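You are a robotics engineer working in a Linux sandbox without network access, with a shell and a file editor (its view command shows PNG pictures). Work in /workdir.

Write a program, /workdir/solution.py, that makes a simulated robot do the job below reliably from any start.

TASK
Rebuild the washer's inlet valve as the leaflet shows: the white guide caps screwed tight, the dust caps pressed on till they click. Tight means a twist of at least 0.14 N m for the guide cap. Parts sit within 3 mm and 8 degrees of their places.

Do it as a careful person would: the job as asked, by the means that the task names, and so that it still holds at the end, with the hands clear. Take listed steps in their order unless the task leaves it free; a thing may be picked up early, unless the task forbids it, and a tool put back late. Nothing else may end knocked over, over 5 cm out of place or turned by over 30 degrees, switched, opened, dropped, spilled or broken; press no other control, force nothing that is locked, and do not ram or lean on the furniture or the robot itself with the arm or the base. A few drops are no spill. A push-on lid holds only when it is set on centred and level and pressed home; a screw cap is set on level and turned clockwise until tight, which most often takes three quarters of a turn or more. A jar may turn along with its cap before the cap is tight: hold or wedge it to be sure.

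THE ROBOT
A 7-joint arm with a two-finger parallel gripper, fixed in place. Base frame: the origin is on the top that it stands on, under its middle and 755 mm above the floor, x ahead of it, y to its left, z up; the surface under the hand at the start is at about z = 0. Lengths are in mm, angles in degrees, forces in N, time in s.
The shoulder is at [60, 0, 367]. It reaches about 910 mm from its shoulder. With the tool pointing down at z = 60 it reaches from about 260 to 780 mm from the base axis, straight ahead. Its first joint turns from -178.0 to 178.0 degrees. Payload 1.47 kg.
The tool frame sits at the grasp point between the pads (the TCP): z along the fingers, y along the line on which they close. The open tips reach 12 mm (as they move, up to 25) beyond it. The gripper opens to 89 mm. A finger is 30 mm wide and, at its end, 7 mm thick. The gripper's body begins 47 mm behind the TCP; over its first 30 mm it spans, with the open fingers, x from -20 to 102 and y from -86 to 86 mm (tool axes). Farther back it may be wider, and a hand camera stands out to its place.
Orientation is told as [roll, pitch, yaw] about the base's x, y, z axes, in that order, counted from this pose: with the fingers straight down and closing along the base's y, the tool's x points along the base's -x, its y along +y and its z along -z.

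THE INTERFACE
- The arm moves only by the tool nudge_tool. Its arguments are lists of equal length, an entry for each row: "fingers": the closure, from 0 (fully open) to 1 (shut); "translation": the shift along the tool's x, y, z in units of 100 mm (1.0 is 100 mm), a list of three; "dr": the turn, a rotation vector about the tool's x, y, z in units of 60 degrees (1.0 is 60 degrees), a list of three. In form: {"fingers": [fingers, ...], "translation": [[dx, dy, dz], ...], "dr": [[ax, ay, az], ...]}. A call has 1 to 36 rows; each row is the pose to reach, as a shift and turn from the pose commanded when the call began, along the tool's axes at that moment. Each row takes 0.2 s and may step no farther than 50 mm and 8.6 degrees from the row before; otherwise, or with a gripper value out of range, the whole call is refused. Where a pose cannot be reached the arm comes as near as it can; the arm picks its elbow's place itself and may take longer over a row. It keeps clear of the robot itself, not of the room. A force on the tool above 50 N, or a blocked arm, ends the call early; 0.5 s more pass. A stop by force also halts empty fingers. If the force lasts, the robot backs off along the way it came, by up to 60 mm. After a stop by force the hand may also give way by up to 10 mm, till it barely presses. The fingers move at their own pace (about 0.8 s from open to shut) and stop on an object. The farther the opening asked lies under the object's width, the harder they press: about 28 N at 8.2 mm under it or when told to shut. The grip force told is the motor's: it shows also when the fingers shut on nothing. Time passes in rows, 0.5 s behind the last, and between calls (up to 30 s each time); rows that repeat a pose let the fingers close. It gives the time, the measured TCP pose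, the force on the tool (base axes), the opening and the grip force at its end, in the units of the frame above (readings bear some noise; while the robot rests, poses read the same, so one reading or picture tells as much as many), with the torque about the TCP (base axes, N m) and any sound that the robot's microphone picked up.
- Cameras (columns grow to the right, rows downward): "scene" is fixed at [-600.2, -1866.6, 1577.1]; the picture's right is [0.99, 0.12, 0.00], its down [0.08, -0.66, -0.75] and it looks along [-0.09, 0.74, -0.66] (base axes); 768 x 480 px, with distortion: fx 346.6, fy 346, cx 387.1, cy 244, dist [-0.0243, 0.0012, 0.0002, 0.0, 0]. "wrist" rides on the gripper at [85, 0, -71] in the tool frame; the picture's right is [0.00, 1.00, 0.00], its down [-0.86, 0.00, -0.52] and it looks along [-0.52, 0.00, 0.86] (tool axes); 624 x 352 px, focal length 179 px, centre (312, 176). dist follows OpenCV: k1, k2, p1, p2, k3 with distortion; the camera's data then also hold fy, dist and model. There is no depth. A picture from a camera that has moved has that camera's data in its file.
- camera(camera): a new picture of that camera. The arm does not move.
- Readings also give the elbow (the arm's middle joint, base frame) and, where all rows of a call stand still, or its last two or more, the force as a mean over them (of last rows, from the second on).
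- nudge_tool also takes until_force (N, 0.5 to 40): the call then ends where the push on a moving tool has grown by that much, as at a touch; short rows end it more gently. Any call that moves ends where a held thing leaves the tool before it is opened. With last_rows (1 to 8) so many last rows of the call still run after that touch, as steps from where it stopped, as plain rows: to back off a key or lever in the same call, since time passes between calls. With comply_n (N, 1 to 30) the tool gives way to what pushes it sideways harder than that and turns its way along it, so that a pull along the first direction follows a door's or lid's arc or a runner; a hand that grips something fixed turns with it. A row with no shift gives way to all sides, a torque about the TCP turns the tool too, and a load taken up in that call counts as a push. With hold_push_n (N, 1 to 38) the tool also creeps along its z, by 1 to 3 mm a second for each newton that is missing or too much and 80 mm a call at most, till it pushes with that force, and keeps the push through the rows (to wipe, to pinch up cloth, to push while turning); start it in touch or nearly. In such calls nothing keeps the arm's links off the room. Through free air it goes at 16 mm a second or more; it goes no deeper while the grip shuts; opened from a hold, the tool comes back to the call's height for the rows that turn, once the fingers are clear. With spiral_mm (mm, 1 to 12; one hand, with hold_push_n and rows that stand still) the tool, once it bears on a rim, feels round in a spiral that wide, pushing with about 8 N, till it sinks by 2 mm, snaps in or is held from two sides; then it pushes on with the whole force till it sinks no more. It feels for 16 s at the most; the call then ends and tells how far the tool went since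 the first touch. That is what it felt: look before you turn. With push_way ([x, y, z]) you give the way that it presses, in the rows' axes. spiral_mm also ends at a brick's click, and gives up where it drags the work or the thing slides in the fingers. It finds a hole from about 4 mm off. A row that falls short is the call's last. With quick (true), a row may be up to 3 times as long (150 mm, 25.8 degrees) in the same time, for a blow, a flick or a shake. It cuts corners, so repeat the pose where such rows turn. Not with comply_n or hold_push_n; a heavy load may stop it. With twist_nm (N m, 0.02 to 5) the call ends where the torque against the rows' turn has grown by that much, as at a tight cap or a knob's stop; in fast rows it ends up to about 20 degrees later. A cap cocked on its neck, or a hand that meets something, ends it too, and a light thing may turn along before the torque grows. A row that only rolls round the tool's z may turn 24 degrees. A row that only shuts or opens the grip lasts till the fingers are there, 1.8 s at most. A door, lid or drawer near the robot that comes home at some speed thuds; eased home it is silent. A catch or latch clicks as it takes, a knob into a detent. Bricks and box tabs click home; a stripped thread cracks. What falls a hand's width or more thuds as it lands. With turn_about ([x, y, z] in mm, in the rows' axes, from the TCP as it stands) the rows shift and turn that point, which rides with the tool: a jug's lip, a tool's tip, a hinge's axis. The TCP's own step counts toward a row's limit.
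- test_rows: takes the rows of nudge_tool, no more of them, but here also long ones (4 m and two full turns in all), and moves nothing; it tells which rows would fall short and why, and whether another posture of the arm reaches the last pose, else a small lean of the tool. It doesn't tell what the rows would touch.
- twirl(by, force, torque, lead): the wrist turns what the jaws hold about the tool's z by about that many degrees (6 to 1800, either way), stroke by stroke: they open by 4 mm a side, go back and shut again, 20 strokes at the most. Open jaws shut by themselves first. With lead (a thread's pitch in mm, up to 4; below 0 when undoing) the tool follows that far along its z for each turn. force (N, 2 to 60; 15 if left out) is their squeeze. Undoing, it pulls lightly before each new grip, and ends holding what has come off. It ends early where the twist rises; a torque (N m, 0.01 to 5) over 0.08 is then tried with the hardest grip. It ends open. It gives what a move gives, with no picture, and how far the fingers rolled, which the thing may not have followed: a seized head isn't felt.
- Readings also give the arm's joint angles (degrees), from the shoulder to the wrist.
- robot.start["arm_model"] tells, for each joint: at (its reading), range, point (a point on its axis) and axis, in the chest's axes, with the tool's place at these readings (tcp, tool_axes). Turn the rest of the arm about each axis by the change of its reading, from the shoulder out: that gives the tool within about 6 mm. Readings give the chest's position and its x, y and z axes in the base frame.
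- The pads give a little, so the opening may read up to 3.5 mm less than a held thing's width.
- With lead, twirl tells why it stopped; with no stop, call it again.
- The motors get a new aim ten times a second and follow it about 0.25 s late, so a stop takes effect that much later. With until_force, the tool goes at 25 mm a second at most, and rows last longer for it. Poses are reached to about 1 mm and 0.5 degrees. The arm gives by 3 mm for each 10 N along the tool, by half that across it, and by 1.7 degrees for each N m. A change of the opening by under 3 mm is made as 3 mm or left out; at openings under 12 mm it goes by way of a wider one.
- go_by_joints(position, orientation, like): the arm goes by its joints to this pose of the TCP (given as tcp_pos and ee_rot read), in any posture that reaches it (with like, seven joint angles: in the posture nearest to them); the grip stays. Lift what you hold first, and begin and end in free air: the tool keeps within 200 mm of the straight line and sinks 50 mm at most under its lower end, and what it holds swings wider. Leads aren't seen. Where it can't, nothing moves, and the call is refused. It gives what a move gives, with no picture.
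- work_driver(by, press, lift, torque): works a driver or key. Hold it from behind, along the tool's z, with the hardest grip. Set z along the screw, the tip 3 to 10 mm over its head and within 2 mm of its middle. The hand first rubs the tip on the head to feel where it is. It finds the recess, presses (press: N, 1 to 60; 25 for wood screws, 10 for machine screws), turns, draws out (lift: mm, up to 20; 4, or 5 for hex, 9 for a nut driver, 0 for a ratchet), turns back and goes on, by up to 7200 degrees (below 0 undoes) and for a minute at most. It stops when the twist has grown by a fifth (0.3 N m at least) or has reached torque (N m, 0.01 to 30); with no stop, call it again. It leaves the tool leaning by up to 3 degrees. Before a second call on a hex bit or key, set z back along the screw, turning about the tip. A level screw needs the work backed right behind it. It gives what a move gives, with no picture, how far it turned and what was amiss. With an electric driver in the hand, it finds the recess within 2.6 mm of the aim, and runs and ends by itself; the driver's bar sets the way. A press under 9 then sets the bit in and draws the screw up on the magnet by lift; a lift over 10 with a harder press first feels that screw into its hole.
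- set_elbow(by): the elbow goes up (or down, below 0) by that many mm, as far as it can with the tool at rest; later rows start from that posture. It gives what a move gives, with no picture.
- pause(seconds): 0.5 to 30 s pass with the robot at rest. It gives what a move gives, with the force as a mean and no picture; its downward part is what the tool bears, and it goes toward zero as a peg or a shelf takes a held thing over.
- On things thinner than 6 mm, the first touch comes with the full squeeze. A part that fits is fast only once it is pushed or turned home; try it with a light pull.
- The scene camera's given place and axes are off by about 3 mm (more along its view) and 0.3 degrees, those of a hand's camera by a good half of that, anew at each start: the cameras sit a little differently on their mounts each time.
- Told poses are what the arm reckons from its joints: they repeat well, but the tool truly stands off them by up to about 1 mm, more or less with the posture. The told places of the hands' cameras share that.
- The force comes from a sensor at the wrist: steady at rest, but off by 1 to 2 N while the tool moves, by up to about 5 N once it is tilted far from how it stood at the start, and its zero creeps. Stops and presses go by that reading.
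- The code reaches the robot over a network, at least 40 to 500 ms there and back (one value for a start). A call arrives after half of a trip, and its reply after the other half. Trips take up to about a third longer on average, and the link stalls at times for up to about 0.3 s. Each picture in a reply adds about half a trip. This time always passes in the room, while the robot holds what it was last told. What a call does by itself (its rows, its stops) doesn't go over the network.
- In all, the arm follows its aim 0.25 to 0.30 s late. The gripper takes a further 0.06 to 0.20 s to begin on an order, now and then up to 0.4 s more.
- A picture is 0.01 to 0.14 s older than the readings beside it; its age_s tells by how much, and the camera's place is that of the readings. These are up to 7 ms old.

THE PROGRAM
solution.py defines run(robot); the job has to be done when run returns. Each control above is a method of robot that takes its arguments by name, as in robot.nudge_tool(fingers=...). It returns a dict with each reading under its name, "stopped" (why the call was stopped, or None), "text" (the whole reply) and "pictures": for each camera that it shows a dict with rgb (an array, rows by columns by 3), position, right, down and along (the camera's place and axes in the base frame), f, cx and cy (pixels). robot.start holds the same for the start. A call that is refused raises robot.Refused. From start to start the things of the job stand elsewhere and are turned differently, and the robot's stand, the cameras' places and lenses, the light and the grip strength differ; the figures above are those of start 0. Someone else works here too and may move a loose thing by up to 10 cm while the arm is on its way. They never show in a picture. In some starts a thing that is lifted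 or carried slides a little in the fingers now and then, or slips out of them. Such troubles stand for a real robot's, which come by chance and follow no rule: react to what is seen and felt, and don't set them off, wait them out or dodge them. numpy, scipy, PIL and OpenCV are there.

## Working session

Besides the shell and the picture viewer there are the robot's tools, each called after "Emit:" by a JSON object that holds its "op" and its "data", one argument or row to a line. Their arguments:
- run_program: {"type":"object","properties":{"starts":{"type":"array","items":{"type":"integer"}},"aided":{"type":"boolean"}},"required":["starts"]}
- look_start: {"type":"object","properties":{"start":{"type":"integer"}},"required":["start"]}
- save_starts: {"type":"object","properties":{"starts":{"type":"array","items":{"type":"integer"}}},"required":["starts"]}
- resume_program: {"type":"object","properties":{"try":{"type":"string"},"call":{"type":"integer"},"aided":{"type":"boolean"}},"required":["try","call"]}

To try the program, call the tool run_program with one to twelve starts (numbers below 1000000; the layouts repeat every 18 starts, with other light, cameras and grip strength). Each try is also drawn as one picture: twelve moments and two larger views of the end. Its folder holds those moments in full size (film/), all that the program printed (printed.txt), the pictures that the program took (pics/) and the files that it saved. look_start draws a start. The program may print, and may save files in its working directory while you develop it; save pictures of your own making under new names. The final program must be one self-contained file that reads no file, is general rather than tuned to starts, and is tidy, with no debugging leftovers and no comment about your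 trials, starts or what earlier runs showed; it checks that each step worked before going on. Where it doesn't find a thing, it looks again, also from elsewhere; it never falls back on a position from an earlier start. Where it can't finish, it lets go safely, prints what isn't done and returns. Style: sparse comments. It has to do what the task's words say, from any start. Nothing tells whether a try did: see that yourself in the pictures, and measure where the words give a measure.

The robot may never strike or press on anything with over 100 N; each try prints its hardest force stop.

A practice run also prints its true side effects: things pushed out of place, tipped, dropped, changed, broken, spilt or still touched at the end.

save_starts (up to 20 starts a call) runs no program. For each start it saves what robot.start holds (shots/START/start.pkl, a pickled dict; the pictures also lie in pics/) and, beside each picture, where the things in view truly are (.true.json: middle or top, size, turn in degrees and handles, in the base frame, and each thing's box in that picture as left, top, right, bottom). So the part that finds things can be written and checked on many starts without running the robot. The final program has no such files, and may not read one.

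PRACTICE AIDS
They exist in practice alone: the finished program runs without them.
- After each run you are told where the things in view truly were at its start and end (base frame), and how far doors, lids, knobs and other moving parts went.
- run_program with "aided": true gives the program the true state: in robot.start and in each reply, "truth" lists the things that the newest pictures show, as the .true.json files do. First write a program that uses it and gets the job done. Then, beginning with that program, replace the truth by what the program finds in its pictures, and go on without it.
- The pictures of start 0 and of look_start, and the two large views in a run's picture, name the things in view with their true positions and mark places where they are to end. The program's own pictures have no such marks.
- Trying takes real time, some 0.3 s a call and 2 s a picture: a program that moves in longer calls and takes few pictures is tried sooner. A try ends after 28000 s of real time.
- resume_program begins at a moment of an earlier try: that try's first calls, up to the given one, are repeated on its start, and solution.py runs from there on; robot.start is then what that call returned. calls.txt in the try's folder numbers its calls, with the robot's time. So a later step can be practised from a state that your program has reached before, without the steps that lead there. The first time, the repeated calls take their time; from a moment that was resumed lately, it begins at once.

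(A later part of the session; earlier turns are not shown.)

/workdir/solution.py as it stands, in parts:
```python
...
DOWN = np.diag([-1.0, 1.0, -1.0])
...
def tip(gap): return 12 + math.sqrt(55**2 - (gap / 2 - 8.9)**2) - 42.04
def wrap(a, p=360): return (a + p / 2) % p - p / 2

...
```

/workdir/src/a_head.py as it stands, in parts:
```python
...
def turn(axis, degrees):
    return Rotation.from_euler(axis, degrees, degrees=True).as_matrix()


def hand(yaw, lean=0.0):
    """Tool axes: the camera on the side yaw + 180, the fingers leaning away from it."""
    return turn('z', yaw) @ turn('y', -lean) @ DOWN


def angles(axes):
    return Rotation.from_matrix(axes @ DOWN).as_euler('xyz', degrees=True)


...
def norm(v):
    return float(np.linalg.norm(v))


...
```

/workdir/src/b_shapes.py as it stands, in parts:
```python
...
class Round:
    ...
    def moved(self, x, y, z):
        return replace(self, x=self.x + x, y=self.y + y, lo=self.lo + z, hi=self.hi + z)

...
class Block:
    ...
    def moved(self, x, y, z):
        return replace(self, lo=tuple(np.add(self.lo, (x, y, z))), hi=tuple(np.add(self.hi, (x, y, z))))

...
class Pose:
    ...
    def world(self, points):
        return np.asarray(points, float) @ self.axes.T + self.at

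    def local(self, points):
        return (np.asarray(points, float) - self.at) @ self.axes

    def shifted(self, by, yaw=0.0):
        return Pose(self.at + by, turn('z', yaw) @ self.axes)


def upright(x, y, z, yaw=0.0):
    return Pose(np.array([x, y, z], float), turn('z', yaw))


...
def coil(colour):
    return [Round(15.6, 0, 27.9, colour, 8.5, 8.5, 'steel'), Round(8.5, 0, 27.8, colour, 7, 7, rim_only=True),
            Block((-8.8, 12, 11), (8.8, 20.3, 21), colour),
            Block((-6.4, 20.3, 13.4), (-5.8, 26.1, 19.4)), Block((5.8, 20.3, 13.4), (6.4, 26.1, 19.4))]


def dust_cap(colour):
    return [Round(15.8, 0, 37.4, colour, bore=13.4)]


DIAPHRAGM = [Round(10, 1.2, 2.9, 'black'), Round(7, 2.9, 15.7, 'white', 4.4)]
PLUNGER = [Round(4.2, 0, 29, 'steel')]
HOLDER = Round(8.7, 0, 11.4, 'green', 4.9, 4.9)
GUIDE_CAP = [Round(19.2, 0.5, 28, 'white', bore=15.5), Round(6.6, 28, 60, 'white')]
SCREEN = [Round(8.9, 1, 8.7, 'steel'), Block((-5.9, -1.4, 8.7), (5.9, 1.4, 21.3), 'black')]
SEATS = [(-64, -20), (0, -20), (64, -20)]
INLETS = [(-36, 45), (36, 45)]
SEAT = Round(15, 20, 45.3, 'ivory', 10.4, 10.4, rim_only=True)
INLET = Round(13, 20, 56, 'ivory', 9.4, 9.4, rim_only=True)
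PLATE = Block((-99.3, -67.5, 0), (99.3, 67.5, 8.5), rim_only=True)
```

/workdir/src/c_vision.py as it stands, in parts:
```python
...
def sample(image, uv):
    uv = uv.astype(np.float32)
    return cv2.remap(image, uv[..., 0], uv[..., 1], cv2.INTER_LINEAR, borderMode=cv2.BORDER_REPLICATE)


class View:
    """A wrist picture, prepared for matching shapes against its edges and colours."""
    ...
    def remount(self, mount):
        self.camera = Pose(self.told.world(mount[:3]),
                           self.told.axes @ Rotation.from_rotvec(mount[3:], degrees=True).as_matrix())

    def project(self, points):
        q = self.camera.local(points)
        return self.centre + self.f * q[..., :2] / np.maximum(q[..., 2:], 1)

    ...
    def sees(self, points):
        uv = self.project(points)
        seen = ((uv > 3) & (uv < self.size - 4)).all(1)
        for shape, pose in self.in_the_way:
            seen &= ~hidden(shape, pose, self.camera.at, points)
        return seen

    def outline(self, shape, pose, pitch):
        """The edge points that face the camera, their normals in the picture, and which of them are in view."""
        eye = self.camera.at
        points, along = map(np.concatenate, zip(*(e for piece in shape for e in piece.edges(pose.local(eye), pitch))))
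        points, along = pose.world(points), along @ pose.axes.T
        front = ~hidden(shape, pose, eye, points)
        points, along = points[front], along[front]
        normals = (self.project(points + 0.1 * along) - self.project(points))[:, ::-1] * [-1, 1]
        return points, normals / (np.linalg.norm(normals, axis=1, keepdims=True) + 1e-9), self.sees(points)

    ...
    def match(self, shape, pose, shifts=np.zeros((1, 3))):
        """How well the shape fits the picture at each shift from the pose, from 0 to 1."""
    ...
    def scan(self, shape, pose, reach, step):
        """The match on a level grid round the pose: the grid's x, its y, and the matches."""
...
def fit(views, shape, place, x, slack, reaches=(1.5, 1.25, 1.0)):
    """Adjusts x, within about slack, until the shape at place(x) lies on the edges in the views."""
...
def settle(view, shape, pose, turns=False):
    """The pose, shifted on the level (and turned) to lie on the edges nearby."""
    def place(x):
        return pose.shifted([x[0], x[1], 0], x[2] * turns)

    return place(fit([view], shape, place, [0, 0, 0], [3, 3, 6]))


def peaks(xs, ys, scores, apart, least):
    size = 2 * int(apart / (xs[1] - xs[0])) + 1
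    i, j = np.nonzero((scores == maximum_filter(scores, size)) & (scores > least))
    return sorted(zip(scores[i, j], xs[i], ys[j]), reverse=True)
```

```bash
cd /workdir/src; cat > d_arm.py <<'E'
# ---------------------------------------------------------------- arm

OPEN = 88.8
SHOULDER = np.array([60.0, 0.0, 0.0])


class Stuck(Exception):
    pass


def radius(at):
    return norm((at - SHOULDER)[:2])


def outward(at, z):
    """A point at height z over at, but far enough from the shoulder to be reached."""
    return (SHOULDER + (at - SHOULDER) * max(1, 230 / radius(at))) * [1, 1, 0] + z * UP


def lean_for(*places):
    """Close to its base the arm only reaches with the fingers leaning toward it."""
    return float(np.clip(0.14 * (250 - min(map(radius, places))), 0, 16))


class Arm:
    """Moves by nudges, and keeps count of the commanded pose that they start from."""

    def __init__(self, robot):
        self.robot, self.reply = robot, robot.start
        self.aim, self.opening = self.tool, self.gap

    @property
    def tool(self):
        axes = Rotation.from_euler('xyz', self.reply['ee_rot'], degrees=True).as_matrix() @ DOWN
        return Pose(np.array(self.reply['tcp_pos'], float), axes)

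    @property
    def gap(self):
        return self.reply['finger_gap']

    @property
    def force(self):
        return np.array(self.reply['force'], float)

    @property
    def joints(self):
        return self.reply['joint angles']

    @property
    def holding(self):
        return self.reply['finger_force'] > 1 and self.gap > 1.2

    def move(self, at=None, axes=None, gap=None, step=40, sweep=8, rest=1, **guards):
        """Goes straight to the pose, by rows of at most step mm and sweep degrees. False if it was stopped."""
        at, axes = self.aim.at if at is None else at, self.aim.axes if axes is None else axes
        self.opening = self.opening if gap is None else min(gap, OPEN)
        while True:
            start = self.aim
            shift = start.local(at)
            spin = Rotation.from_matrix(start.axes.T @ axes).as_rotvec(degrees=True)
            count = max(1, math.ceil(max(norm(shift) / step, norm(spin) / sweep) - 1e-6))
            shares = np.minimum(np.arange(1, count + rest + 1) / count, 1)[:36]
            self.reply = self.robot.nudge_tool(fingers=[1 - self.opening / OPEN] * len(shares),
                                               translation=np.outer(shares, shift / 100).tolist(),
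                                               dr=np.outer(shares, spin / 60).tolist(), **guards)
            stopped, share = self.reply['stopped'], shares[-1]
            if stopped:
                share = start.local(self.tool.at) @ shift / (shift @ shift + 1e-9)
            self.aim = Pose(start.world(share * shift),
                            start.axes @ Rotation.from_rotvec(share * spin, degrees=True).as_matrix())
            if stopped and "row's line" not in self.reply['text']:
                self.aim = self.tool
            if stopped or share == 1:
                return not stopped

    def lift(self, by, step=15, **guards):
        return self.move(self.aim.at + by * UP, step=step, rest=0, **guards)

    def roll(self, by, sink=0.0, sweep=24, **guards):
        """Rolls round the tool's z (clockwise from above), sinking by that many mm a turn."""
        parts = max(1, math.ceil(abs(by) / 170))
        return all(self.move(self.aim.at - sink * by / parts / 360 * UP, self.aim.axes @ turn('z', by / parts),
                             sweep=sweep, rest=0, **guards) for _ in range(parts))

    def travel(self, goal, level, gap=None):
        """Up to the level, across, and down to the goal. False if it was stopped."""
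        start = self.aim.at
        if start[2] < level - 1 and not self.lift(min(22, level - start[2])):
            return False
        if start[2] < level - 1 and not self.move(outward(start, level), step=25, rest=0):
            return False
        middle = (self.aim.at + outward(goal.at, level)) / 2
        if radius(middle) < 215 and not self.move(outward(middle, middle[2]), step=30, rest=0):
            return False
        if not self.move(outward(goal.at, max(level, goal.at[2])), goal.axes, gap, step=30, rest=0):
            return False
        return self.go(goal)

    def go(self, goal, gap=None):
        """Goes to the pose through free air, and makes up for what the count has drifted."""
        if not self.move(goal.at, goal.axes, gap, step=20):
            return False
        if norm(self.tool.at - goal.at) < 1.3:
            return True
        self.aim = self.tool
        return self.move(goal.at, goal.axes)

    def unfold(self):
        """Brings the elbow back on top; this also sets the count of the commanded pose right."""
        goal = self.aim
        if abs(self.joints[2]) > 50 and goal.at[2] < 240:
            goal = Pose(outward(goal.at, 250) + [20, 0, 0], goal.axes)
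            self.move(goal.at)
        bearing = math.degrees(math.atan2(goal.at[1], goal.at[0] - SHOULDER[0]))
        roll_pitch_yaw = angles(goal.axes).tolist()
        try:
            self.reply = self.robot.go_by_joints(position=goal.at.tolist(), orientation=roll_pitch_yaw,
                                                 like=[bearing, 0, 0, 150, 0, 35, wrap(180 + bearing - roll_pitch_yaw[2])])
            self.aim = self.tool if self.reply['stopped'] else goal
        except self.robot.Refused:
            note('refused', goal.at)  # DBG
            self.aim = self.tool


E
cat > e_job.py <<'E'
# ---------------------------------------------------------------- the job

@dataclass(frozen=True, eq=False)
class Kind:
    name: str
    shape: list
    usual: float        # how well a plain view of it matches
    width: float        # between the fingers
    grip: float         # of the finger tips above its foot
    mouth: float        # height of its foot where it may first touch the valve,
    rest: float         # where it comes to rest,
    home: float         # and where it ends
    period: int = 0     # the turn after which it looks the same, unless it is round
    across: int = 270   # the hand's yaw, counted from the part's
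    squeeze: float = 9

    @property
    def height(self):
        return max(np.ravel(piece.hi)[-1] for piece in self.shape)

    @property
    def core(self):
        return [piece for piece in self.shape if isinstance(piece, Round)]


diaphragm = Kind('diaphragm', DIAPHRAGM, 0.65, 14, 9.5, 45.3, 40, 40, squeeze=4.5)
plunger = Kind('plunger', PLUNGER, 0.33, 9, 16, 56, 47, 47)
guide_cap = Kind('guide cap', GUIDE_CAP, 0.6, 38, 12, 77, 40.3, 34)
coils = [Kind(f'{c} coil', coil(c), 0.5, 31, 10, 94, 62, 62, 360) for c in ('red', 'yellow', 'blue')]
screen = Kind('screen', SCREEN, 0.45, 3, 14, 56, 46, 46, 180, 180)
dust_caps = [Kind(f'{c} dust cap', dust_cap(c), 0.65, 32, 19, 68, 35, 34) for c in ('red', 'blue')]

STEPS = ([(kind, seat) for kind in (diaphragm, plunger, guide_cap) for seat in SEATS[::-1]] + list(zip(coils, SEATS))
         + [(screen, inlet) for inlet in INLETS] + list(zip(dust_caps, INLETS)))
TRAY_FLOOR = 5
LEVEL = 150


@dataclass(eq=False)
class Part:
    kind: Kind
    pose: Pose
    score: float

    @property
    def shape(self):
        return self.kind.shape + [HOLDER] * (self.kind is plunger)


class Job:
    def __init__(self, robot):
        self.robot, self.arm = robot, Arm(robot)
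        self.mount = np.zeros(6)
        self.todo = list(STEPS)
        self.posts = {**{seat: [SEAT] for seat in SEATS}, **{inlet: [INLET] for inlet in INLETS}}
        self.valve = None
        self.trays, self.stock = [], []
        self.held = None

    # ------------------------------------------------------------ looking

    @property
    def valve_shape(self):
        return [PLATE] + [piece.moved(*post, 0) for post, pieces in self.posts.items() for piece in pieces]

    def look(self):
        view = View(self.robot.camera(camera='wrist')['pictures']['wrist'], self.arm.tool, self.arm.gap, self.mount)
        if self.held:
            view.in_the_way.append((self.held.kind.shape, self.arm.tool.carries(self.held.pose)))
        return view

    def look_from(self, x, y, z=LEVEL):
        goal = Pose(outward(np.array([x, y, z], float), z), hand(180))
        self.arm.travel(goal, LEVEL, None if self.held else OPEN)
        self.arm.unfold()
        if norm(self.arm.aim.at - goal.at) > 1:
            self.arm.go(goal)
        return self.look()

    def spot_valve(self, view, x, y):
        """The best pose of the valve round (x, y), found by the pattern of its five posts."""
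        maps = {}
        for post, pieces in self.posts.items():
            rounds = tuple(piece for piece in pieces if isinstance(piece, Round))
            if rounds not in maps:
                xs, ys, scores = view.scan(rounds, upright(x, y, 0), (180, 300), 2)
                maps[rounds] = (np.float32(maximum_filter(scores, 3)), [])
            maps[rounds][1].append(post)
        guesses = []
        for yaw in range(-180, 180, 2):
            total = sum(cv2.warpAffine(scores, np.c_[np.eye(2), -(turn('z', yaw)[:2, :2] @ post)[::-1] / 2], scores.shape[::-1])
                        for scores, posts in maps.values() for post in posts)
            i, j = np.unravel_index(total.argmax(), total.shape)
            guesses.append((total[i, j], xs[i], ys[j], yaw))
        poses = [settle(view, self.valve_shape, upright(x, y, 0, yaw), True) for _, x, y, yaw in sorted(guesses)[-8:]]
        return max(poses, key=lambda pose: view.match(self.valve_shape, pose)[0])

    def track_valve(self, view):
        """Corrects the valve's pose by this view; false if it isn't there."""
        shape = self.valve_shape
        for _, x, y in peaks(*view.scan(shape, self.valve, 6, 1), 12, 0)[:1]:
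            pose = settle(view, shape, upright(x, y, 0, self.valve.yaw), True)
            note('valve', pose.at[:2], pose.yaw, view.match(shape, pose)[0])  # DBG
            if view.match(shape, pose)[0] > 0.2:
                self.valve = pose
                return True
        return False

    def find_valve(self):
        for x, y in ((300, -250), (300, -50), (300, -450), (380, -250)):
            overview = self.look_from(x, y, 250)
            self.valve = self.spot_valve(overview, x, y)
            note('spotted', self.valve.at, self.valve.yaw)  # DBG
            if self.track_valve(self.look_from(self.valve.at[0] + 20, self.valve.at[1])):
                return overview
        raise Stuck('the valve is not in sight')

    def find_trays(self, view):
        xs, ys = np.arange(60, 560, 4.0), np.arange(-850, 350, 4.0)
        green = cv2.blur(view.floor('green', xs, ys, TRAY_FLOOR), (55, 55), borderType=cv2.BORDER_CONSTANT)
        for _, x, y in peaks(xs, ys, green, 150, 0.3):
            if all(math.dist((x, y), tray) > 150 for tray in self.trays):
                self.trays.append((x, y))

    def begin(self):
        """Finds the valve and the trays, and from several views of the valve how the camera sits on the hand."""
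        arm = self.arm
        arm.move(np.r_[np.minimum(arm.aim.at[:2], (380, -200)), 330])
        arm.unfold()
        views = [self.find_valve()]
        self.find_trays(views[0])
        arm.go(Pose(outward(self.valve.at, 120), hand(180)))
        views.append(self.look())
        for by in (-80, 160, 80):
            arm.roll(by)
            views.append(self.look())
        arm.roll(-160)
        surveys = [self.look_from(x + 20, y) for x, y in self.trays]
        views += surveys

        def place(x):
            for view in views:
                view.remount(x[3:])
            return upright(x[0], x[1], 0, x[2])

        x = np.r_[self.valve.at[:2], self.valve.yaw, self.mount]
        x = fit(views, self.valve_shape, place, x, [5, 5, 5, 3, 3, 3, 0.5, 0.5, 0.5], (6, 5, 4, 3, 2.5, 2, 1.5, 1.25, 1, 1))
        self.valve, self.mount = place(x), x[3:]
        note('calibration', x, [view.match(self.valve_shape, self.valve)[0] for view in views])  # DBG
        for view, tray in zip(surveys, self.trays):
            self.take_stock(view, *tray)

    def take_stock(self, view, x, y):
        """Lists anew the parts that stand round (x, y)."""
        view.in_the_way.append((self.valve_shape, self.valve))
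        found = []
        for kind in {kind for kind, _ in self.todo}:
            shape = kind.core + [HOLDER] * (kind is plunger) if kind.period == 360 or kind is plunger else kind.shape
            for score, *at in peaks(*view.scan(shape, upright(x, y, TRAY_FLOOR, -90), 120, 1.5), 8, 0.45 * kind.usual):
                found.append(Part(kind, upright(*at, TRAY_FLOOR, -90), score / kind.usual))
        self.stock = [part for part in self.stock if abs(part.pose.at[:2] - (x, y)).max() > 120]
        for part in sorted(found, key=lambda part: -part.score - 0.5 * (part.kind.width > 10)):
            middle = part.pose.world([[0, 0, part.kind.height / 2]])
            if view.sees(middle)[0] and all(norm(part.pose.at - other.pose.at) > 20 for other in self.stock):
                self.stock.append(part)
                view.in_the_way.append((part.shape, part.pose))
        note('stock', *[f'{p.kind.name} {p.pose.at[0]:.0f} {p.pose.at[1]:.0f} {p.score:.2f};' for p in self.stock if abs(p.pose.at[:2] - (x, y)).max() <= 120])  # DBG

    # ------------------------------------------------------------ picking up

    def fetch(self, kind, goal):
        """Takes a part of this kind into the hand."""
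        for _ in range(4):
            known = [part for part in self.stock if part.kind is kind]
            trays = sorted(self.trays, key=lambda tray: -sum(p.score for p in known if math.dist(p.pose.at[:2], tray) < 170))
            for x, y in trays:
                self.take_stock(self.look_from(x + 20, y), x, y)
                parts = [part for part in self.stock if part.kind is kind and math.dist(part.pose.at[:2], (x, y)) < 170]
                if parts and self.pick(max(parts, key=lambda part: part.score), goal):
                    return
        raise Stuck(f'no {kind.name} is in sight')

    def pick(self, part, goal):
        arm, kind = self.arm, part.kind
        lean = 0 if kind is guide_cap else lean_for(part.pose.at, goal)

        def grasp(above):
            yaw = part.pose.yaw + kind.across if kind.period else 180
            axes = hand(yaw, lean)
            return Pose(part.pose.at + (kind.grip + above) * UP - axes[:, 2] * tip(kind.width), axes)

        above = max(35, kind.height + 10 - kind.grip)
        arm.travel(grasp(above), 135, kind.width + 22)
        view = self.look()
        for score, x, y in peaks(*view.scan(part.shape, part.pose, 10, 0.6), 20, 0.55 * kind.usual)[:1]:
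            part.pose = settle(view, part.shape, upright(x, y, part.pose.at[2], part.pose.yaw), bool(kind.period))
            note('near', kind.name, score, part.pose.at, part.pose.yaw)  # DBG
            break
        else:
            note('NOT THERE', kind.name, part.pose.at)  # DBG
            return False
        arm.go(grasp(max(12, kind.height + 4 - kind.grip)), kind.width + 14)
        arm.move(grasp(0).at, step=6)
        arm.move(gap=max(0, kind.width - kind.squeeze), rest=2)
        self.stock.remove(part)
        own = arm.tool.holds(part.pose)
        own.at[1] = 0
        self.held = Part(kind, own, 1)
        self.look()  # DBG
        if arm.holding:
            return True
        self.let_go()
        return False

    def let_go(self):
        kind, self.held = self.held.kind, None
        self.arm.move(gap=kind.width + 10)
        self.arm.lift(kind.height - kind.grip + 10)

    # ------------------------------------------------------------ setting in

    def tool_for(self, post, height):
        """The tool's pose that holds the part upright over the post, with its foot at this height."""
        kind, own = self.held.kind, self.held.pose
        axes = turn('z', self.valve.yaw) @ own.axes.T
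        if not kind.period:
            axes = turn('z', 180 - angles(axes)[2]) @ axes
        return Pose(self.valve.world([*post, height]) - axes @ own.at, axes)

    @property
    def foot(self):
        return self.arm.tool.world(self.held.pose.at)[2]

    def carry(self, post):
        """Brings the held part over its post; false if it was lost on the way."""
        arm, kind = self.arm, self.held.kind
        clear = max([65] + [np.ravel(piece.hi)[-1] for pieces in self.posts.values() for piece in pieces]) + 14
        for _ in range(3):
            hover = self.tool_for(post, kind.mouth + (12 if kind.mouth > 70 else 22))
            arm.travel(hover, self.tool_for(post, clear).at[2])
            if not arm.holding:
                return False
            view = self.look()
            if self.track_valve(view):
                dz = np.arange(-10, 4, 0.25)  # DBG
                view.in_the_way.pop()  # DBG
                m = view.match(kind.shape, arm.tool.carries(self.held.pose), dz[:, None] * UP)  # DBG
                note('in hand', m.max(), dz[m.argmax()])  # DBG
                return True
            self.find_valve()
        raise Stuck('the valve is not where it was seen')

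    def insert(self, post):
        """Lowers the held part till it rests, and feels round for the way where it catches."""
        arm, kind = self.arm, self.held.kind
        arm.go(self.tool_for(post, kind.mouth + 5))
        free, bottom = arm.force, self.tool_for(post, kind.rest - 2.5).at
        lowest, centre, tries = math.inf, bottom[:2], 0
        while tries < 30 and arm.holding:
            arm.move(np.r_[arm.aim.at[:2], bottom[2]], step=1.2, rest=0, until_force=3.5)
            note('down', self.foot, arm.aim.at[:2] - bottom[:2], arm.force - free, arm.reply['wrist_torque'])  # DBG
            if self.foot < kind.rest + 1.5:
                return True
            tries += 1
            if self.foot < lowest - 1:
                lowest, tries = self.foot, 0
                centre = arm.aim.at[:2] + np.clip(0.15 * (arm.force - free)[:2], -0.6, 0.6)
            aside = 0.45 * math.sqrt(tries) * turn('z', 137.5 * tries)[:2, 0]
            arm.move(np.r_[centre + aside, arm.aim.at[2] + 2 * (tries > 0)])
        return False

    def screw(self):
        arm, turned = self.arm, 0
        for _ in range(7):
            before = angles(arm.tool.axes)[2]
            by = 135 - arm.joints[6]
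            free = arm.roll(by, 2, 20 if turned + by < 950 else 10, twist_nm=0.1)
            turned += (before - angles(arm.tool.axes)[2] + 10) % 360 - 10
            if not free:
                break
            arm.move(gap=guide_cap.width + 9)
            arm.roll(-135 - arm.joints[6])
            arm.move(gap=guide_cap.width - guide_cap.squeeze)
        for _ in range(15):
            arm.roll(3)
            if arm.reply['wrist_torque'][2] > 0.3:
                break
        note('screwed', turned, _, arm.reply['wrist_torque'], self.foot)  # DBG

    def press(self, post, kind):
        arm = self.arm
        axes = arm.aim.axes
        top = self.valve.world([*post, kind.home + kind.height]) - axes[:, 2] * tip(0)
        arm.move(np.r_[top[:2], max(arm.aim.at[2], top[2] + 12)], gap=0)
        arm.move(top - 2 * UP, step=1.2, rest=0, until_force=3.5)
        while arm.force[2] < 42 and 'snap' not in arm.reply['text'] and arm.aim.at[2] > top[2] - 16:
            arm.move(arm.aim.at - 2 * UP, step=1)
        note('pressed', arm.force, arm.tool.at[2] - top[2], 'snap' in arm.reply['text'])  # DBG
        arm.lift(25)

    def mount_part(self, kind, post):
        note('=====', kind.name, post)  # DBG
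        for _ in range(4):
            self.fetch(kind, self.valve.world([*post, 0]))
            if not self.carry(post):
                note('LOST')  # DBG
                self.held = None
                continue
            if not self.insert(post):
                note('NOT IN')  # DBG
            if kind is guide_cap:
                self.screw()
            self.let_go()
            if kind is guide_cap:
                self.arm.roll(-self.arm.joints[6])
            if kind in dust_caps:
                self.press(post, kind)
            view = self.look_from(self.valve.at[0] + 20, self.valve.at[1], 135)
            self.track_valve(view)
            view.in_the_way.append((self.valve_shape, self.valve))
            dz = np.arange(-3, 20, 0.25)
            m = view.match(kind.shape, Pose(self.valve.world([*post, kind.home]), self.valve.axes), dz[:, None] * UP)
            note('check', m.max(), dz[m.argmax()])  # DBG
            self.posts[post] = self.posts[post] + [piece.moved(0, 0, kind.home) for piece in kind.shape]
            return
        raise Stuck(f'the {kind.name} would not go into its place')


def run(robot):
    job = Job(robot)
    try:
        job.begin()
        while job.todo:
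            try:  # DBG
                job.mount_part(*job.todo[0])
            except Stuck as trouble:  # DBG
                note('STUCK', trouble); job.look_from(300, -250, 250)  # DBG
            job.todo.pop(0)
        job.look_from(300, -250, 250)
    except Stuck as trouble:
        print(f'Stopped: {trouble}. Not done:', ', '.join(kind.name for kind, _ in job.todo))
E
python - <<'E'
s=open('b_shapes.py').read()
s=s.replace("""    def shifted(self, by, yaw=0.0):""","""    def carries(self, own):
        return Pose(self.world(own.at), self.axes @ own.axes)

    def holds(self, pose):
        return Pose(self.local(pose.at), self.axes.T @ pose.axes)

    def shifted(self, by, yaw=0.0):""")
open('b_shapes.py','w').write(s)
s=open('c_vision.py').read()
s=s.replace("""    def outline(self, shape, pose, pitch):""","""    def floor(self, colour, xs, ys, z):
        \"\"\"How much of this colour is seen on a level grid.\"\"\"
        grid = np.stack(np.meshgrid(xs, ys, [z], indexing='ij'), -1)[:, :, 0]
        return sample(self.colour[colour], self.project(grid)) * self.sees(grid.reshape(-1, 3)).reshape(len(xs), -1)

    def outline(self, shape, pose, pitch):""")
open('c_vision.py','w').write(s)
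E
cat > ../dev/hook.py <<'E'


import pickle, traceback
_run = run
LOG = []


def _fmt(a):
    if isinstance(a, (float, np.floating)): return '%.2f' % a
    if isinstance(a, (np.ndarray, list, tuple)): return '[' + ' '.join(_fmt(b) for b in a) + ']'
    return str(a)


def note(*a):
    LOG.append('#%d ' % Spy.calls + ' '.join(map(_fmt, a)))


class Spy:
    calls = 0
    def __init__(s, robot):
        s.r = robot; s.start = robot.start; s.Refused = robot.Refused; s.shots = []; s.last = robot.start; s.prev = {}
    def __getattr__(s, name):
        def call(**kw):
            Spy.calls += 1
            r = getattr(s.r, name)(**kw)
            if name == 'test_rows': return r
            for t in r['text'].split('\n'):
                if t.startswith(('stopped', 'heard')) and 'changed by as much' not in t and 'torque grew' not in t or 'short' in t: note('>>', t[:200], s.last['tcp_pos'], r.get('tcp_pos'))
            if name == 'camera':
                s.shots.append((Spy.calls, dict({k: v for k, v in s.last.items() if k != 'truth'}, pictures=r['pictures'], truth=r.get('truth'))))
                p = np.array(s.last['tcp_pos'])
                if r.get('truth'):
                    T = [t for t in r['truth'] if any(k in t['name'] for k in ('coil', 'cap', 'screen', 'plunger', 'diaph'))]
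                    t = min(T, key=lambda t: norm(np.array(t['centre']) - p + [0, 0, 20]), default=None)
                    b = [(t['centre'][:2], t['yaw']) for t in r['truth'] if 'body' in t['name']]
                    odd = [(t['name'], t['centre'], t['yaw'], t['tilt']) for t in T if t['tilt'] > 2 or t['foot_top_z'][0] < 4]
                    note('   pic t%.0f' % s.last['clock'], p, 'gap', s.last['finger_gap'], 'J', [round(j) for j in s.last['joint angles']], t and (t['name'], t['centre'], t['yaw'], t['tilt'], t['foot_top_z'][0]), b, 'ODD' * bool(odd), odd or '')
            else:
                s.last = r
            return r
        return call


def run(robot):
    spy = Spy(robot)
    try:
        _run(spy)
    except Exception:
        note(traceback.format_exc()); print(traceback.format_exc()[-700:])
    finally:
        pickle.dump(spy.shots, open('shots.pkl', 'wb'))
        open('log.txt', 'w').write('\n'.join(LOG) + '\n')
        print('t', spy.last['clock'], 'calls', Spy.calls, [l[:70] for l in LOG if any(k in l for k in ('LOST', 'STUCK', 'NOT '))][:6])
E
cat > ../build.sh <<'E'
#!/bin/bash
# build.sh dev|final
cd /workdir
if [ "$1" = final ]; then python - <<'P'
import glob
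out=[]
for f in sorted(glob.glob('src/?_*.py')):
    out+=[l for l in open(f) if not l.rstrip().endswith('# DBG')]
open('solution.py','w').write(''.join(out))
P
else cat src/?_*.py dev/hook.py > solution.py; fi
python -m py_compile solution.py && wc -l solution.py
E
chmod +x ../build.sh; ../build.sh dev
```

```text
877 solution.py
```

Emit:
{"op": "run_program", "data": {
  "starts": [2,5],
  "aided": true
}}

```text
start 2: the program ran to its end; ended at 920 s after 644 calls; force stops 0; side effects: none; picture: runs/009_start2/film.png
truly, at the start (base frame, mm): inlet valve body middle [226.0, -192.0, 28.0], turned -92.0 degrees; red solenoid coil middle [297.0, -495.0, 19.0], turned -90.0 degrees; yellow solenoid coil middle [297.0, -560.0, 19.0], turned -90.0 degrees; blue solenoid coil middle [297.0, -430.0, 19.0], turned -90.0 degrees; guide cap middle [300.0, 165.0, 35.0], turned -90.0 degrees; guide cap middle [300.0, 95.0, 35.0], turned -90.0 degrees; guide cap middle [300.0, 25.0, 35.0], turned -90.0 degrees; red dust cap middle [178.0, -530.0, 25.0], turned -90.0 degrees; blue dust cap middle [178.0, -460.0, 25.0], turned -90.0 degrees; inlet valve leaflet middle [490.0, -200.0, 133.0], turned -90.0 degrees; juice jug middle [580.0, -570.0, 65.0], turned 0.0 degrees
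truly, at the end (base frame, mm): inlet valve body middle [226.0, -194.0, 28.0], turned -107.0 degrees; red solenoid coil middle [227.0, -128.0, 76.0], turned -108.0 degrees; yellow solenoid coil middle [209.0, -189.0, 76.0], turned -107.0 degrees; blue solenoid coil middle [190.0, -250.0, 76.0], turned -106.0 degrees; guide cap middle [188.0, -250.0, 64.0], turned -105.0 degrees; guide cap middle [207.0, -188.0, 64.0], turned -105.0 degrees; guide cap middle [226.0, -127.0, 64.0], turned -90.0 degrees; red dust cap middle [279.0, -173.0, 54.0], turned -90.0 degrees; blue dust cap middle [258.0, -242.0, 54.0], turned -90.0 degrees; inlet valve leaflet middle [490.0, -200.0, 133.0], turned -90.0 degrees; green parts tray middle [240.0, -495.0, 6.0], turned -90.0 degrees; green parts tray middle [240.0, 95.0, 8.0], turned -90.0 degrees
t 919.4 calls 644 []

start 5: the program ran to its end; ended at 1079 s after 634 calls; force stops 0; side effects: none; picture: runs/009_start5/film.png
truly, at the start (base frame, mm): inlet valve body middle [299.0, -236.0, 28.0], turned -86.0 degrees; valve diaphragm middle [230.0, 110.0, 13.0], turned -90.0 degrees; steel plunger middle [290.0, 110.0, 20.0], turned -90.0 degrees; red solenoid coil middle [347.0, -545.0, 19.0], turned -90.0 degrees; valve diaphragm middle [230.0, 45.0, 13.0], turned -90.0 degrees; steel plunger middle [290.0, 45.0, 20.0], turned -90.0 degrees; yellow solenoid coil middle [347.0, -610.0, 19.0], turned -90.0 degrees; valve diaphragm middle [230.0, -20.0, 13.0], turned -90.0 degrees; steel plunger middle [290.0, -20.0, 20.0], turned -90.0 degrees; blue solenoid coil middle [347.0, -480.0, 19.0], turned -90.0 degrees; inlet screen middle [285.0, -510.0, 16.0], turned -90.0 degrees; inlet screen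 middle [285.0, -580.0, 16.0], turned -90.0 degrees; guide cap middle [350.0, 115.0, 35.0], turned -90.0 degrees; guide cap middle [350.0, 45.0, 35.0], turned -90.0 degrees; guide cap middle [350.0, -25.0, 35.0], turned -90.0 degrees; red dust cap middle [228.0, -580.0, 25.0], turned -90.0 degrees
truly, at the end (base frame, mm): inlet valve body middle [297.0, -237.0, 28.0], turned -86.0 degrees; red solenoid coil middle [274.0, -174.0, 76.0], turned -85.0 degrees; yellow solenoid coil middle [280.0, -238.0, 76.0], turned -85.0 degrees; blue solenoid coil middle [284.0, -303.0, 76.0], turned -96.0 degrees; guide cap middle [283.0, -302.0, 64.0], turned -90.0 degrees; guide cap middle [278.0, -238.0, 64.0], turned -89.0 degrees; guide cap middle [273.0, -174.0, 64.0], turned -90.0 degrees; red dust cap middle [340.0, -197.0, 54.0], turned -82.0 degrees; blue dust cap middle [345.0, -269.0, 54.0], turned -90.0 degrees; inlet valve leaflet middle [540.0, -250.0, 133.0], turned -90.0 degrees; green parts tray middle [290.0, -545.0, 6.0], turned -90.0 degrees; green parts tray middle [290.0, 46.0, 8.0], turned -90.0 degrees
t 1078.3 calls 634 ['#466 LOST']
```

```bash
cd /workdir/runs; grep -v '  pic' 009_start2/log.txt | grep -v stock | cut -c1-130 | head -150
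```

```text
#6 spotted [228.98 -191.28 0.00] -92.46
#10 valve [228.40 -191.56] -92.61 0.63
#30 calibration [226.60 -192.11 -92.21 0.39 2.00 -1.68 0.12 0.16 -0.20] [0.56 0.67 0.70 0.67 0.72 0.67 0.68]
#30 ===== diaphragm [64 -20]
#37 near diaphragm 0.72 [180.13 159.62 5.00] -90.00
#47 valve [226.68 -192.62] -92.17 0.62
#47 in hand 0.41 1.25
#49 down 39.90 [0.00 0.00] [-0.60 -0.30 0.10] [0.03 0.00 0.00]
#57 valve [226.53 -192.18] -92.18 0.65
#57 check 0.49 -0.25
#57 ===== diaphragm [0 -20]
#67 near diaphragm 0.69 [180.20 94.65 5.00] -90.00
#77 valve [226.99 -192.36] -92.27 0.62
#77 in hand 0.00 -10.00
#79 down 42.91 [0.00 0.00] [-0.40 -0.40 0.20] [0.06 -0.01 -0.01]
#81 down 41.91 [-0.06 -0.06] [-0.40 0.00 -0.50] [0.01 0.02 -0.01]
#83 down 41.70 [-0.12 -0.06] [-0.10 -0.10 0.00] [0.04 -0.01 -0.01]
#85 down 39.90 [-0.45 0.24] [-0.20 -0.20 0.00] [0.05 -0.03 -0.02]
#93 valve [226.64 -192.36] -92.15 0.63
#93 check 0.51 0.25
#93 ===== diaphragm [-64 -20]
#103 near diaphragm 0.70 [180.13 29.48 5.00] -90.00
#113 valve [226.35 -192.67] -92.15 0.60
#113 in hand 0.45 1.00
#115 down 40.01 [0.00 0.00] [-0.40 0.10 0.60] [0.01 -0.04 0.00]
#125 valve [226.52 -192.01] -92.18 0.59
#125 check 0.64 0.25
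#125 ===== plunger [64 -20]
#135 near plunger 0.32 [240.68 30.04 5.00] -90.00
#144 valve [226.63 -192.43] -92.20 0.60
#144 in hand 0.31 1.50
#146 down 45.90 [0.00 0.00] [0.20 -0.30 1.20] [0.02 0.05 0.00]
#154 valve [226.52 -192.28] -92.11 0.56
#154 check 0.40 0.75
#154 ===== plunger [0 -20]
#164 near plunger 0.25 [240.92 95.00 5.00] -90.00
#174 valve [226.41 -192.62] -92.18 0.58
#174 in hand 0.44 2.00
#176 down 46.70 [0.00 0.00] [0.10 0.30 0.80] [0.02 0.05 0.00]
#184 valve [226.51 -192.14] -92.09 0.53
#184 check 0.30 -0.50
#184 ===== plunger [-64 -20]
#194 near plunger 0.25 [241.24 159.56 5.00] -90.00
#204 valve [226.63 -192.15] -92.11 0.54
#204 in hand 0.41 1.75
#206 down 46.20 [0.00 0.00] [0.10 0.10 0.30] [0.03 0.01 0.00]
#214 valve [226.61 -192.18] -92.16 0.51
#214 check 0.44 1.00
#214 ===== guide cap [64 -20]
#224 near guide cap 0.62 [300.53 164.60 5.00] -90.00
#234 valve [226.35 -192.50] -92.09 0.55
#234 in hand 0.48 0.00
#236 down 40.50 [0.00 0.00] [0.40 0.20 1.00] [0.01 0.05 0.00]
#267 screwed 1067.10 4 [0.04 0.01 0.32] 34.70
#278 valve [226.48 -192.21] -92.17 0.39
#278 check 0.55 -0.50
#278 ===== guide cap [0 -20]
#288 near guide cap 0.61 [300.84 94.49 5.00] -90.00
#298 valve [226.02 -192.20] -92.23 0.55
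#298 in hand 0.52 0.00
#300 down 40.40 [0.00 0.00] [-1.90 3.20 6.60] [0.04 -0.08 -0.04]
#336 screwed 1070.40 9 [0.03 -0.12 0.43] 34.70
#347 valve [219.81 -186.74] -91.78 0.03
#347 check 0.32 -0.25
#347 ===== guide cap [-64 -20]
#357 near guide cap 0.63 [300.66 24.29 5.00] -90.00
#366 valve [226.32 -189.77] -92.32 0.06
#372 spotted [226.44 -195.07 0.00] -106.86
#376 valve [225.74 -194.82] -106.68 0.54
#379 valve [225.66 -194.90] -106.77 0.49
#379 in hand 0.49 0.00
#381 down 40.20 [0.00 0.00] [-2.60 0.10 2.80] [-0.02 -0.05 0.02]
#414 screwed 1066.50 7 [0.08 -0.01 0.42] 33.90
#423 valve [226.59 -194.34] -107.17 0.44
#423 check 0.49 0.75
#423 ===== red coil [-64 -20]
#432 near red coil 0.42 [295.41 -494.81 5.00] -89.48
#441 valve [226.55 -194.11] -107.01 0.53
#441 in hand 0.48 -0.75
#443 down 91.40 [0.00 0.00] [0.00 0.20 0.00] [0.03 -0.04 0.01]
#445 down 62.80 [0.00 0.03] [-0.10 -0.40 1.00] [0.11 -0.05 0.01]
#453 valve [226.40 -194.33] -107.10 0.49
#453 check 0.32 -0.25
#453 ===== yellow coil [0 -20]
#462 near yellow coil 0.49 [294.87 -559.96 5.00] -89.80
#471 valve [226.45 -194.47] -106.87 0.40
#471 in hand 0.53 -1.00
#473 down 62.70 [0.00 0.00] [-0.30 0.10 0.90] [0.05 -0.07 0.01]
#481 valve [226.29 -194.60] -107.07 0.41
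#481 check 0.32 -0.50
#481 ===== blue coil [64 -20]
#490 near blue coil 0.44 [295.17 -430.02 5.00] -91.26
#499 valve [226.32 -194.23] -107.17 0.40
#499 in hand 0.53 -0.25
#501 down 62.60 [0.00 0.00] [0.20 -0.10 1.40] [0.07 -0.07 0.02]
#509 valve [226.47 -194.50] -107.00 0.35
#509 check 0.38 -0.50
#509 ===== screen [-36 45]
#518 near screen 0.51 [234.93 -459.81 5.00] -89.72
#527 valve [226.29 -194.72] -107.09 0.34
#527 in hand 0.00 -10.00
#529 down 46.20 [0.00 0.00] [0.10 0.30 0.30] [0.04 -0.07 0.02]
#537 valve [226.38 -194.46] -106.90 0.35
#537 check 0.47 0.25
#537 ===== screen [36 45]
#546 near screen 0.49 [235.08 -530.13 5.00] -90.01
#555 valve [226.44 -195.07] -107.28 0.32
#555 in hand 0.00 -10.00
#557 down 45.60 [0.00 0.00] [0.10 0.40 0.10] [0.05 -0.09 0.00]
#565 valve [226.16 -194.55] -107.04 0.36
#565 check 0.46 -0.50
#565 ===== red dust cap [-36 45]
#574 near red dust cap 0.70 [178.31 -529.86 5.00] -90.00
#583 valve [227.28 -194.76] -106.78 0.31
#583 in hand 0.46 -0.25
#585 down 55.80 [0.00 0.00] [-0.20 0.10 0.00] [0.03 -0.11 0.00]
#587 down 55.70 [-0.03 0.01] [-0.20 -0.10 0.40] [0.04 -0.10 0.00]
#589 down 35.60 [-0.36 0.32] [-0.40 0.20 1.00] [0.08 -0.07 0.00]
#596 >> heard: snap [281.40 -174.20 97.40] [281.60 -173.80 96.60]
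#596 pressed [-3.20 1.90 15.70] 0.97 True
#603 valve [226.28 -194.71] -106.92 0.27
#603 check 0.66 0.25
#603 ===== blue dust cap [36 45]
#612 near blue dust cap 0.66 [178.49 -460.01 5.00] -90.00
#621 valve [226.33 -194.13] -106.76 0.32
#621 in hand 0.50 0.00
#623 down 35.40 [0.00 0.00] [-0.50 -0.20 0.90] [0.04 -0.12 0.01]
#631 >> heard: snap [259.70 -242.80 97.50] [259.60 -243.00 96.90]
#631 pressed [-3.80 2.80 18.10] 1.26 True
#638 valve [226.16 -194.62] -106.80 0.20
#638 check 0.61 1.25
```

```bash
cd /workdir/runs; sed -n '/===== red coil/,$p' 009_start5/log.txt | cut -c1-220 | head -90
```

```text
#395 ===== red coil [-64 -20]
#401    pic t690 [311.60 -550.10 150.20] gap 88.80 J [-68 38 3 94 -3 48 -64] [red solenoid coil [347.00 -545.00 19.00] -90.00 0 5.00] [[[297.00 -237.00] -86.00]]  
#401 stock blue coil 344 -480 1.24; yellow coil 346 -610 1.09; red coil 346 -546 1.05; blue dust cap 229 -510 1.04; red dust cap 228 -580 0.94; screen 284 -510 0.83; screen 284 -580 0.76;
#404    pic t695 [346.00 -545.10 74.70] gap 52.80 J [-65 48 3 90 -3 42 -60] [red solenoid coil [347.00 -545.00 19.00] -90.00 0 5.00] [[[297.00 -237.00] -86.00]]  
#404 near red coil 0.49 [345.42 -544.86 5.00] -90.15
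#408    pic t701 [345.30 -544.80 39.40] gap 30.80 J [-65 52 3 89 -3 39 -60] [red solenoid coil [347.00 -545.00 19.00] -90.00 0 5.00] [[[297.00 -237.00] -86.00]]  
#413    pic t710 [272.20 -174.40 140.10] gap 30.80 J [-52 -14 15 168 8 25 -50] [red solenoid coil [274.00 -174.00 119.00] -85.00 0 105.00] [[[297.00 -237.00] -86.00]]  
#413 valve [297.58 -236.48] -85.36 0.58
#413 in hand 0.55 -0.75
#415 down 62.90 [0.00 0.00] [0.10 -0.10 0.90] [-0.02 0.05 0.02]
#423    pic t729 [317.10 -237.00 134.90] gap 88.30 J [-56 1 13 154 -1 25 -42] [guide cap [278.00 -238.00 64.00] -89.00 0 34.00] [[[297.00 -237.00] -86.00]]  
#423 valve [297.65 -236.50] -85.51 0.51
#423 check 0.36 0.00
#423 ===== yellow coil [0 -20]
#429    pic t737 [311.60 -549.50 149.60] gap 88.30 J [-68 38 4 94 -3 49 -64] [inlet screen [285.00 -580.00 16.00] -90.00 0 5.00] [[[297.00 -237.00] -86.00]]  
#429 stock blue coil 346 -480 1.23; blue dust cap 229 -510 1.08; yellow coil 344 -610 1.05; red dust cap 228 -580 0.87; screen 284 -580 0.74; screen 286 -511 0.69;
#432    pic t742 [344.60 -609.70 74.20] gap 53.60 J [-67 60 3 68 -3 53 -64] [yellow solenoid coil [347.00 -610.00 19.00] -90.00 0 5.00] [[[297.00 -237.00] -86.00]]  
#432 near yellow coil 0.54 [344.99 -609.74 5.00] -90.66
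#436    pic t749 [345.40 -609.90 39.70] gap 30.80 J [-67 64 3 66 -3 50 -63] [yellow solenoid coil [347.00 -610.00 19.00] -90.00 0 5.00] [[[297.00 -237.00] -86.00]]  
#441    pic t757 [278.10 -238.50 140.80] gap 30.80 J [-56 -4 8 159 2 26 -54] [yellow solenoid coil [279.00 -238.00 120.00] -85.00 0 105.00] [[[297.00 -237.00] -86.00]]  
#441 valve [297.38 -236.50] -85.38 0.42
#441 in hand 0.52 -0.75
#443 down 62.70 [0.00 0.00] [-0.20 -0.10 1.10] [-0.02 0.05 0.02]
#451    pic t776 [318.00 -236.40 135.00] gap 88.30 J [-53 1 10 154 -1 25 -42] [yellow solenoid coil [280.00 -238.00 76.00] -85.00 0 62.00] [[[297.00 -237.00] -86.00]]  
#451 valve [297.23 -236.64] -85.36 0.42
#451 check 0.37 -0.50
#451 ===== blue coil [64 -20]
#457    pic t785 [311.70 -549.90 149.80] gap 88.30 J [-65 38 0 94 0 49 -65] [inlet screen [285.00 -580.00 16.00] -90.00 0 5.00] [[[297.00 -237.00] -86.00]]  
#457 stock blue coil 346 -480 1.29; blue dust cap 229 -510 1.08; red dust cap 228 -580 0.97; screen 284 -580 0.83; screen 284 -510 0.81;
#460    pic t790 [346.00 -479.90 74.50] gap 53.20 J [-60 39 0 106 0 34 -59] [blue solenoid coil [347.00 -480.00 19.00] -90.00 0 5.00] [[[297.00 -237.00] -86.00]]  
#460 near blue coil 0.47 [345.09 -479.84 5.00] -90.69
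#464    pic t796 [345.00 -479.80 40.00] gap 30.80 J [-60 44 0 106 0 31 -58] [blue solenoid coil [347.00 -480.00 19.00] -90.00 0 5.00] [[[297.00 -237.00] -86.00]]  
#466 >> stopped in row 1: the held thing left the tool; the commanded pose is now the measured one [344.80 -479.20 61.70] [344.90 -479.40 64.70]
#466 LOST
#472    pic t809 [308.60 42.00 149.80] gap 88.80 J [-7 -22 21 172 16 30 -1] [red solenoid coil [274.00 -174.00 76.00] -85.00 0 62.00] [[[297.00 -237.00] -86.00]]  
#472 stock
#476    pic t818 [312.60 -549.70 150.00] gap 88.80 J [-68 38 3 94 -3 48 -64] [inlet screen [285.00 -580.00 16.00] -90.00 0 5.00] [[[297.00 -237.00] -86.00]]  
#476 stock blue coil 340 -482 1.21; blue dust cap 229 -510 1.06; red dust cap 228 -580 0.90; screen 284 -510 0.86; screen 284 -580 0.83;
#479    pic t824 [339.90 -482.50 74.70] gap 52.80 J [-63 39 3 107 -3 34 -58] [blue solenoid coil [341.00 -483.00 19.00] -101.00 0 5.00] [[[297.00 -237.00] -86.00]]  
#479 near blue coil 0.40 [339.34 -483.00 5.00] -90.51
#483    pic t830 [338.90 -483.00 39.60] gap 30.40 J [-63 44 3 106 -4 30 -57] [blue solenoid coil [341.00 -484.00 19.00] -101.00 0 5.00] [[[297.00 -237.00] -86.00]]  
#488    pic t837 [282.30 -302.20 140.40] gap 30.40 J [-60 4 6 149 0 27 -58] [blue solenoid coil [284.00 -302.00 120.00] -96.00 0 106.00] [[[297.00 -237.00] -86.00]]  
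#488 valve [297.21 -236.73] -85.39 0.40
#488 in hand 0.42 0.00
#490 down 62.30 [0.00 0.00] [-0.20 0.10 1.00] [0.01 0.08 0.02]
#498    pic t856 [317.00 -236.70 135.20] gap 88.80 J [-53 1 10 154 -1 25 -42] [yellow solenoid coil [280.00 -238.00 76.00] -85.00 0 62.00] [[[297.00 -237.00] -86.00]]  
#498 valve [297.50 -236.67] -85.43 0.37
#498 check 0.28 1.25
#498 ===== screen [-36 45]
#504    pic t865 [312.20 -549.80 149.70] gap 88.80 J [-65 38 0 94 0 49 -65] [inlet screen [285.00 -580.00 16.00] -90.00 0 5.00] [[[297.00 -237.00] -86.00]]  
#504 stock blue dust cap 228 -510 1.07; red dust cap 228 -580 0.89; screen 284 -510 0.87; screen 284 -580 0.86;
#507    pic t871 [284.10 -510.00 78.40] gap 25.20 J [-53 40 -14 107 16 36 13] [inlet screen [285.00 -510.00 16.00] -90.00 0 5.00] [[[297.00 -237.00] -86.00]]  
#507 near screen 0.51 [285.08 -509.83 5.00] -89.91
#511    pic t877 [284.80 -509.70 43.50] gap 3.20 J [-54 44 -13 106 18 32 12] [inlet screen [285.00 -510.00 16.00] -90.00 1 5.00] [[[297.00 -237.00] -86.00]]  
#516    pic t885 [338.80 -197.50 116.30] gap 2.80 J [-24 4 -11 156 3 20 48] [inlet screen [339.00 -198.00 89.00] -85.00 1 78.00] [[[297.00 -237.00] -86.00]]  
#516 valve [297.29 -236.56] -85.38 0.34
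#516 in hand 0.48 1.75
#518 down 46.20 [0.00 0.00] [0.60 0.00 0.20] [0.00 0.11 0.01]
#526    pic t902 [316.90 -236.80 135.20] gap 88.30 J [-23 1 -20 154 1 25 -43] [yellow solenoid coil [280.00 -238.00 76.00] -85.00 0 62.00] [[[297.00 -237.00] -86.00]]  
#526 valve [297.31 -237.13] -85.38 0.36
#526 check 0.43 1.00
#526 ===== screen [36 45]
#532    pic t911 [312.60 -550.20 150.10] gap 88.30 J [-68 38 3 94 -3 48 -64] [inlet screen [285.00 -580.00 16.00] -90.00 0 5.00] [[[297.00 -237.00] -86.00]]  
#532 stock blue dust cap 229 -510 1.06; red dust cap 228 -580 0.96; screen 284 -580 0.81;
#535    pic t917 [284.90 -580.20 77.90] gap 25.20 J [-58 50 -14 88 15 44 12] [inlet screen [285.00 -580.00 16.00] -90.00 0 5.00] [[[297.00 -237.00] -86.00]]  
#535 near screen 0.53 [284.88 -580.07 5.00] -90.02
#539    pic t923 [284.80 -580.30 43.40] gap 2.80 J [-58 54 -13 86 16 41 12] [inlet screen [284.00 -580.00 16.00] -90.00 0 5.00] [[[297.00 -237.00] -86.00]]  
#544    pic t931 [345.00 -269.90 115.80] gap 2.80 J [-29 11 -13 145 7 24 37] [inlet screen [345.00 -270.00 89.00] -86.00 1 78.00] [[[297.00 -237.00] -86.00]]  
#544 valve [297.49 -236.61] -85.46 0.33
#544 in hand 0.51 -1.00
#546 down 46.30 [0.00 0.00] [-0.40 -0.20 0.30] [-0.03 0.05 0.02]
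#554    pic t948 [317.20 -236.90 134.50] gap 88.80 J [-32 1 -11 154 1 25 -44] [yellow solenoid coil [280.00 -238.00 76.00] -85.00 0 62.00] [[[297.00 -237.00] -86.00]]  
#554 valve [297.16 -236.62] -85.31 0.37
#554 check 0.44 -2.75
#554 ===== red dust cap [-36 45]
#560    pic t957 [312.50 -549.50 149.30] gap 88.80 J [-68 38 3 94 -3 48 -64] [red dust cap [228.00 -580.00 25.00] -90.00 0 5.00] [[[297.00 -237.00] -86.00]]  
#560 stock blue dust cap 228 -510 1.04; red dust cap 228 -580 0.96;
#563    pic t962 [227.20 -580.40 83.70] gap 53.60 J [-75 45 2 94 -2 41 -73] [red dust cap [228.00 -580.00 25.00] -90.00 0 5.00] [[[297.00 -237.00] -86.00]]  
#563 near red dust cap 0.73 [228.13 -579.93 5.00] -90.00
#567    pic t968 [228.30 -580.40 48.60] gap 31.60 J [-75 49 1 93 -2 38 -73] [red dust cap [228.00 -581.00 25.00] -90.00 0 5.00] [[[297.00 -237.00] -86.00]]  
#572    pic t976 [339.20 -197.00 133.80] gap 31.20 J [-49 0 14 155 0 25 -35] [red dust cap [339.00 -197.00 110.00] -82.00 0 90.00] [[[297.00 -237.00] -86.00]]  
#572 valve [297.95 -236.86] -85.49 0.30
#572 in hand 0.51 0.25
#574 down 54.70 [0.00 0.00] [-0.10 0.40 0.30] [-0.04 0.09 0.01]
#576 down 54.70 [-0.01 0.06] [-0.20 0.20 0.10] [-0.04 0.07 0.02]
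#578 down 34.80 [-0.35 0.36] [0.10 0.40 0.70] [-0.05 0.08 0.02]
#586 >> heard: snap [340.60 -198.40 97.80] [340.40 -198.00 96.80]
#586 pressed [-3.80 2.50 17.90] 1.16 True
#593    pic t1014 [318.00 -237.10 134.70] gap 88.80 J [-51 1 8 154 0 25 -42] [yellow solenoid coil [280.00 -238.00 76.00] -85.00 0 62.00] [[[297.00 -237.00] -86.00]]  
#593 valve [297.36 -236.53] -85.24 0.27
```

```bash
cd /workdir/src; python - <<'E'
s=open('e_job.py').read()
s=s.replace("""            part.pose = settle(view, part.shape, upright(x, y, part.pose.at[2], part.pose.yaw), bool(kind.period))
""","""            part.pose = settle(view, part.shape, upright(x, y, part.pose.at[2], part.pose.yaw))
            if kind.period:
                view.in_the_way.append((kind.core, part.pose))
                marks = [piece for piece in kind.shape if isinstance(piece, Block)]
                poses = [upright(*part.pose.at, yaw - 90) for yaw in range(-90, 90, 3)]
                part.pose = max(poses, key=lambda pose: view.match(marks, pose)[0])
                view.in_the_way.pop()
                part.pose = settle(view, part.shape, part.pose, True)
""")
s=s.replace("""            if not free:
                break""","""            note('  stroke', turned, arm.reply['wrist_torque'], arm.force, arm.tool.at - arm.aim.at, [round(j) for j in arm.joints])  # DBG
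            if not free:
                break""")
s=s.replace("""            arm.roll(3)
""","""            arm.roll(3)
            note('  step', arm.reply['wrist_torque'], arm.force, arm.tool.at - arm.aim.at)  # DBG
""")
open('e_job.py','w').write(s)
E
../build.sh dev
```

```text
886 solution.py
```

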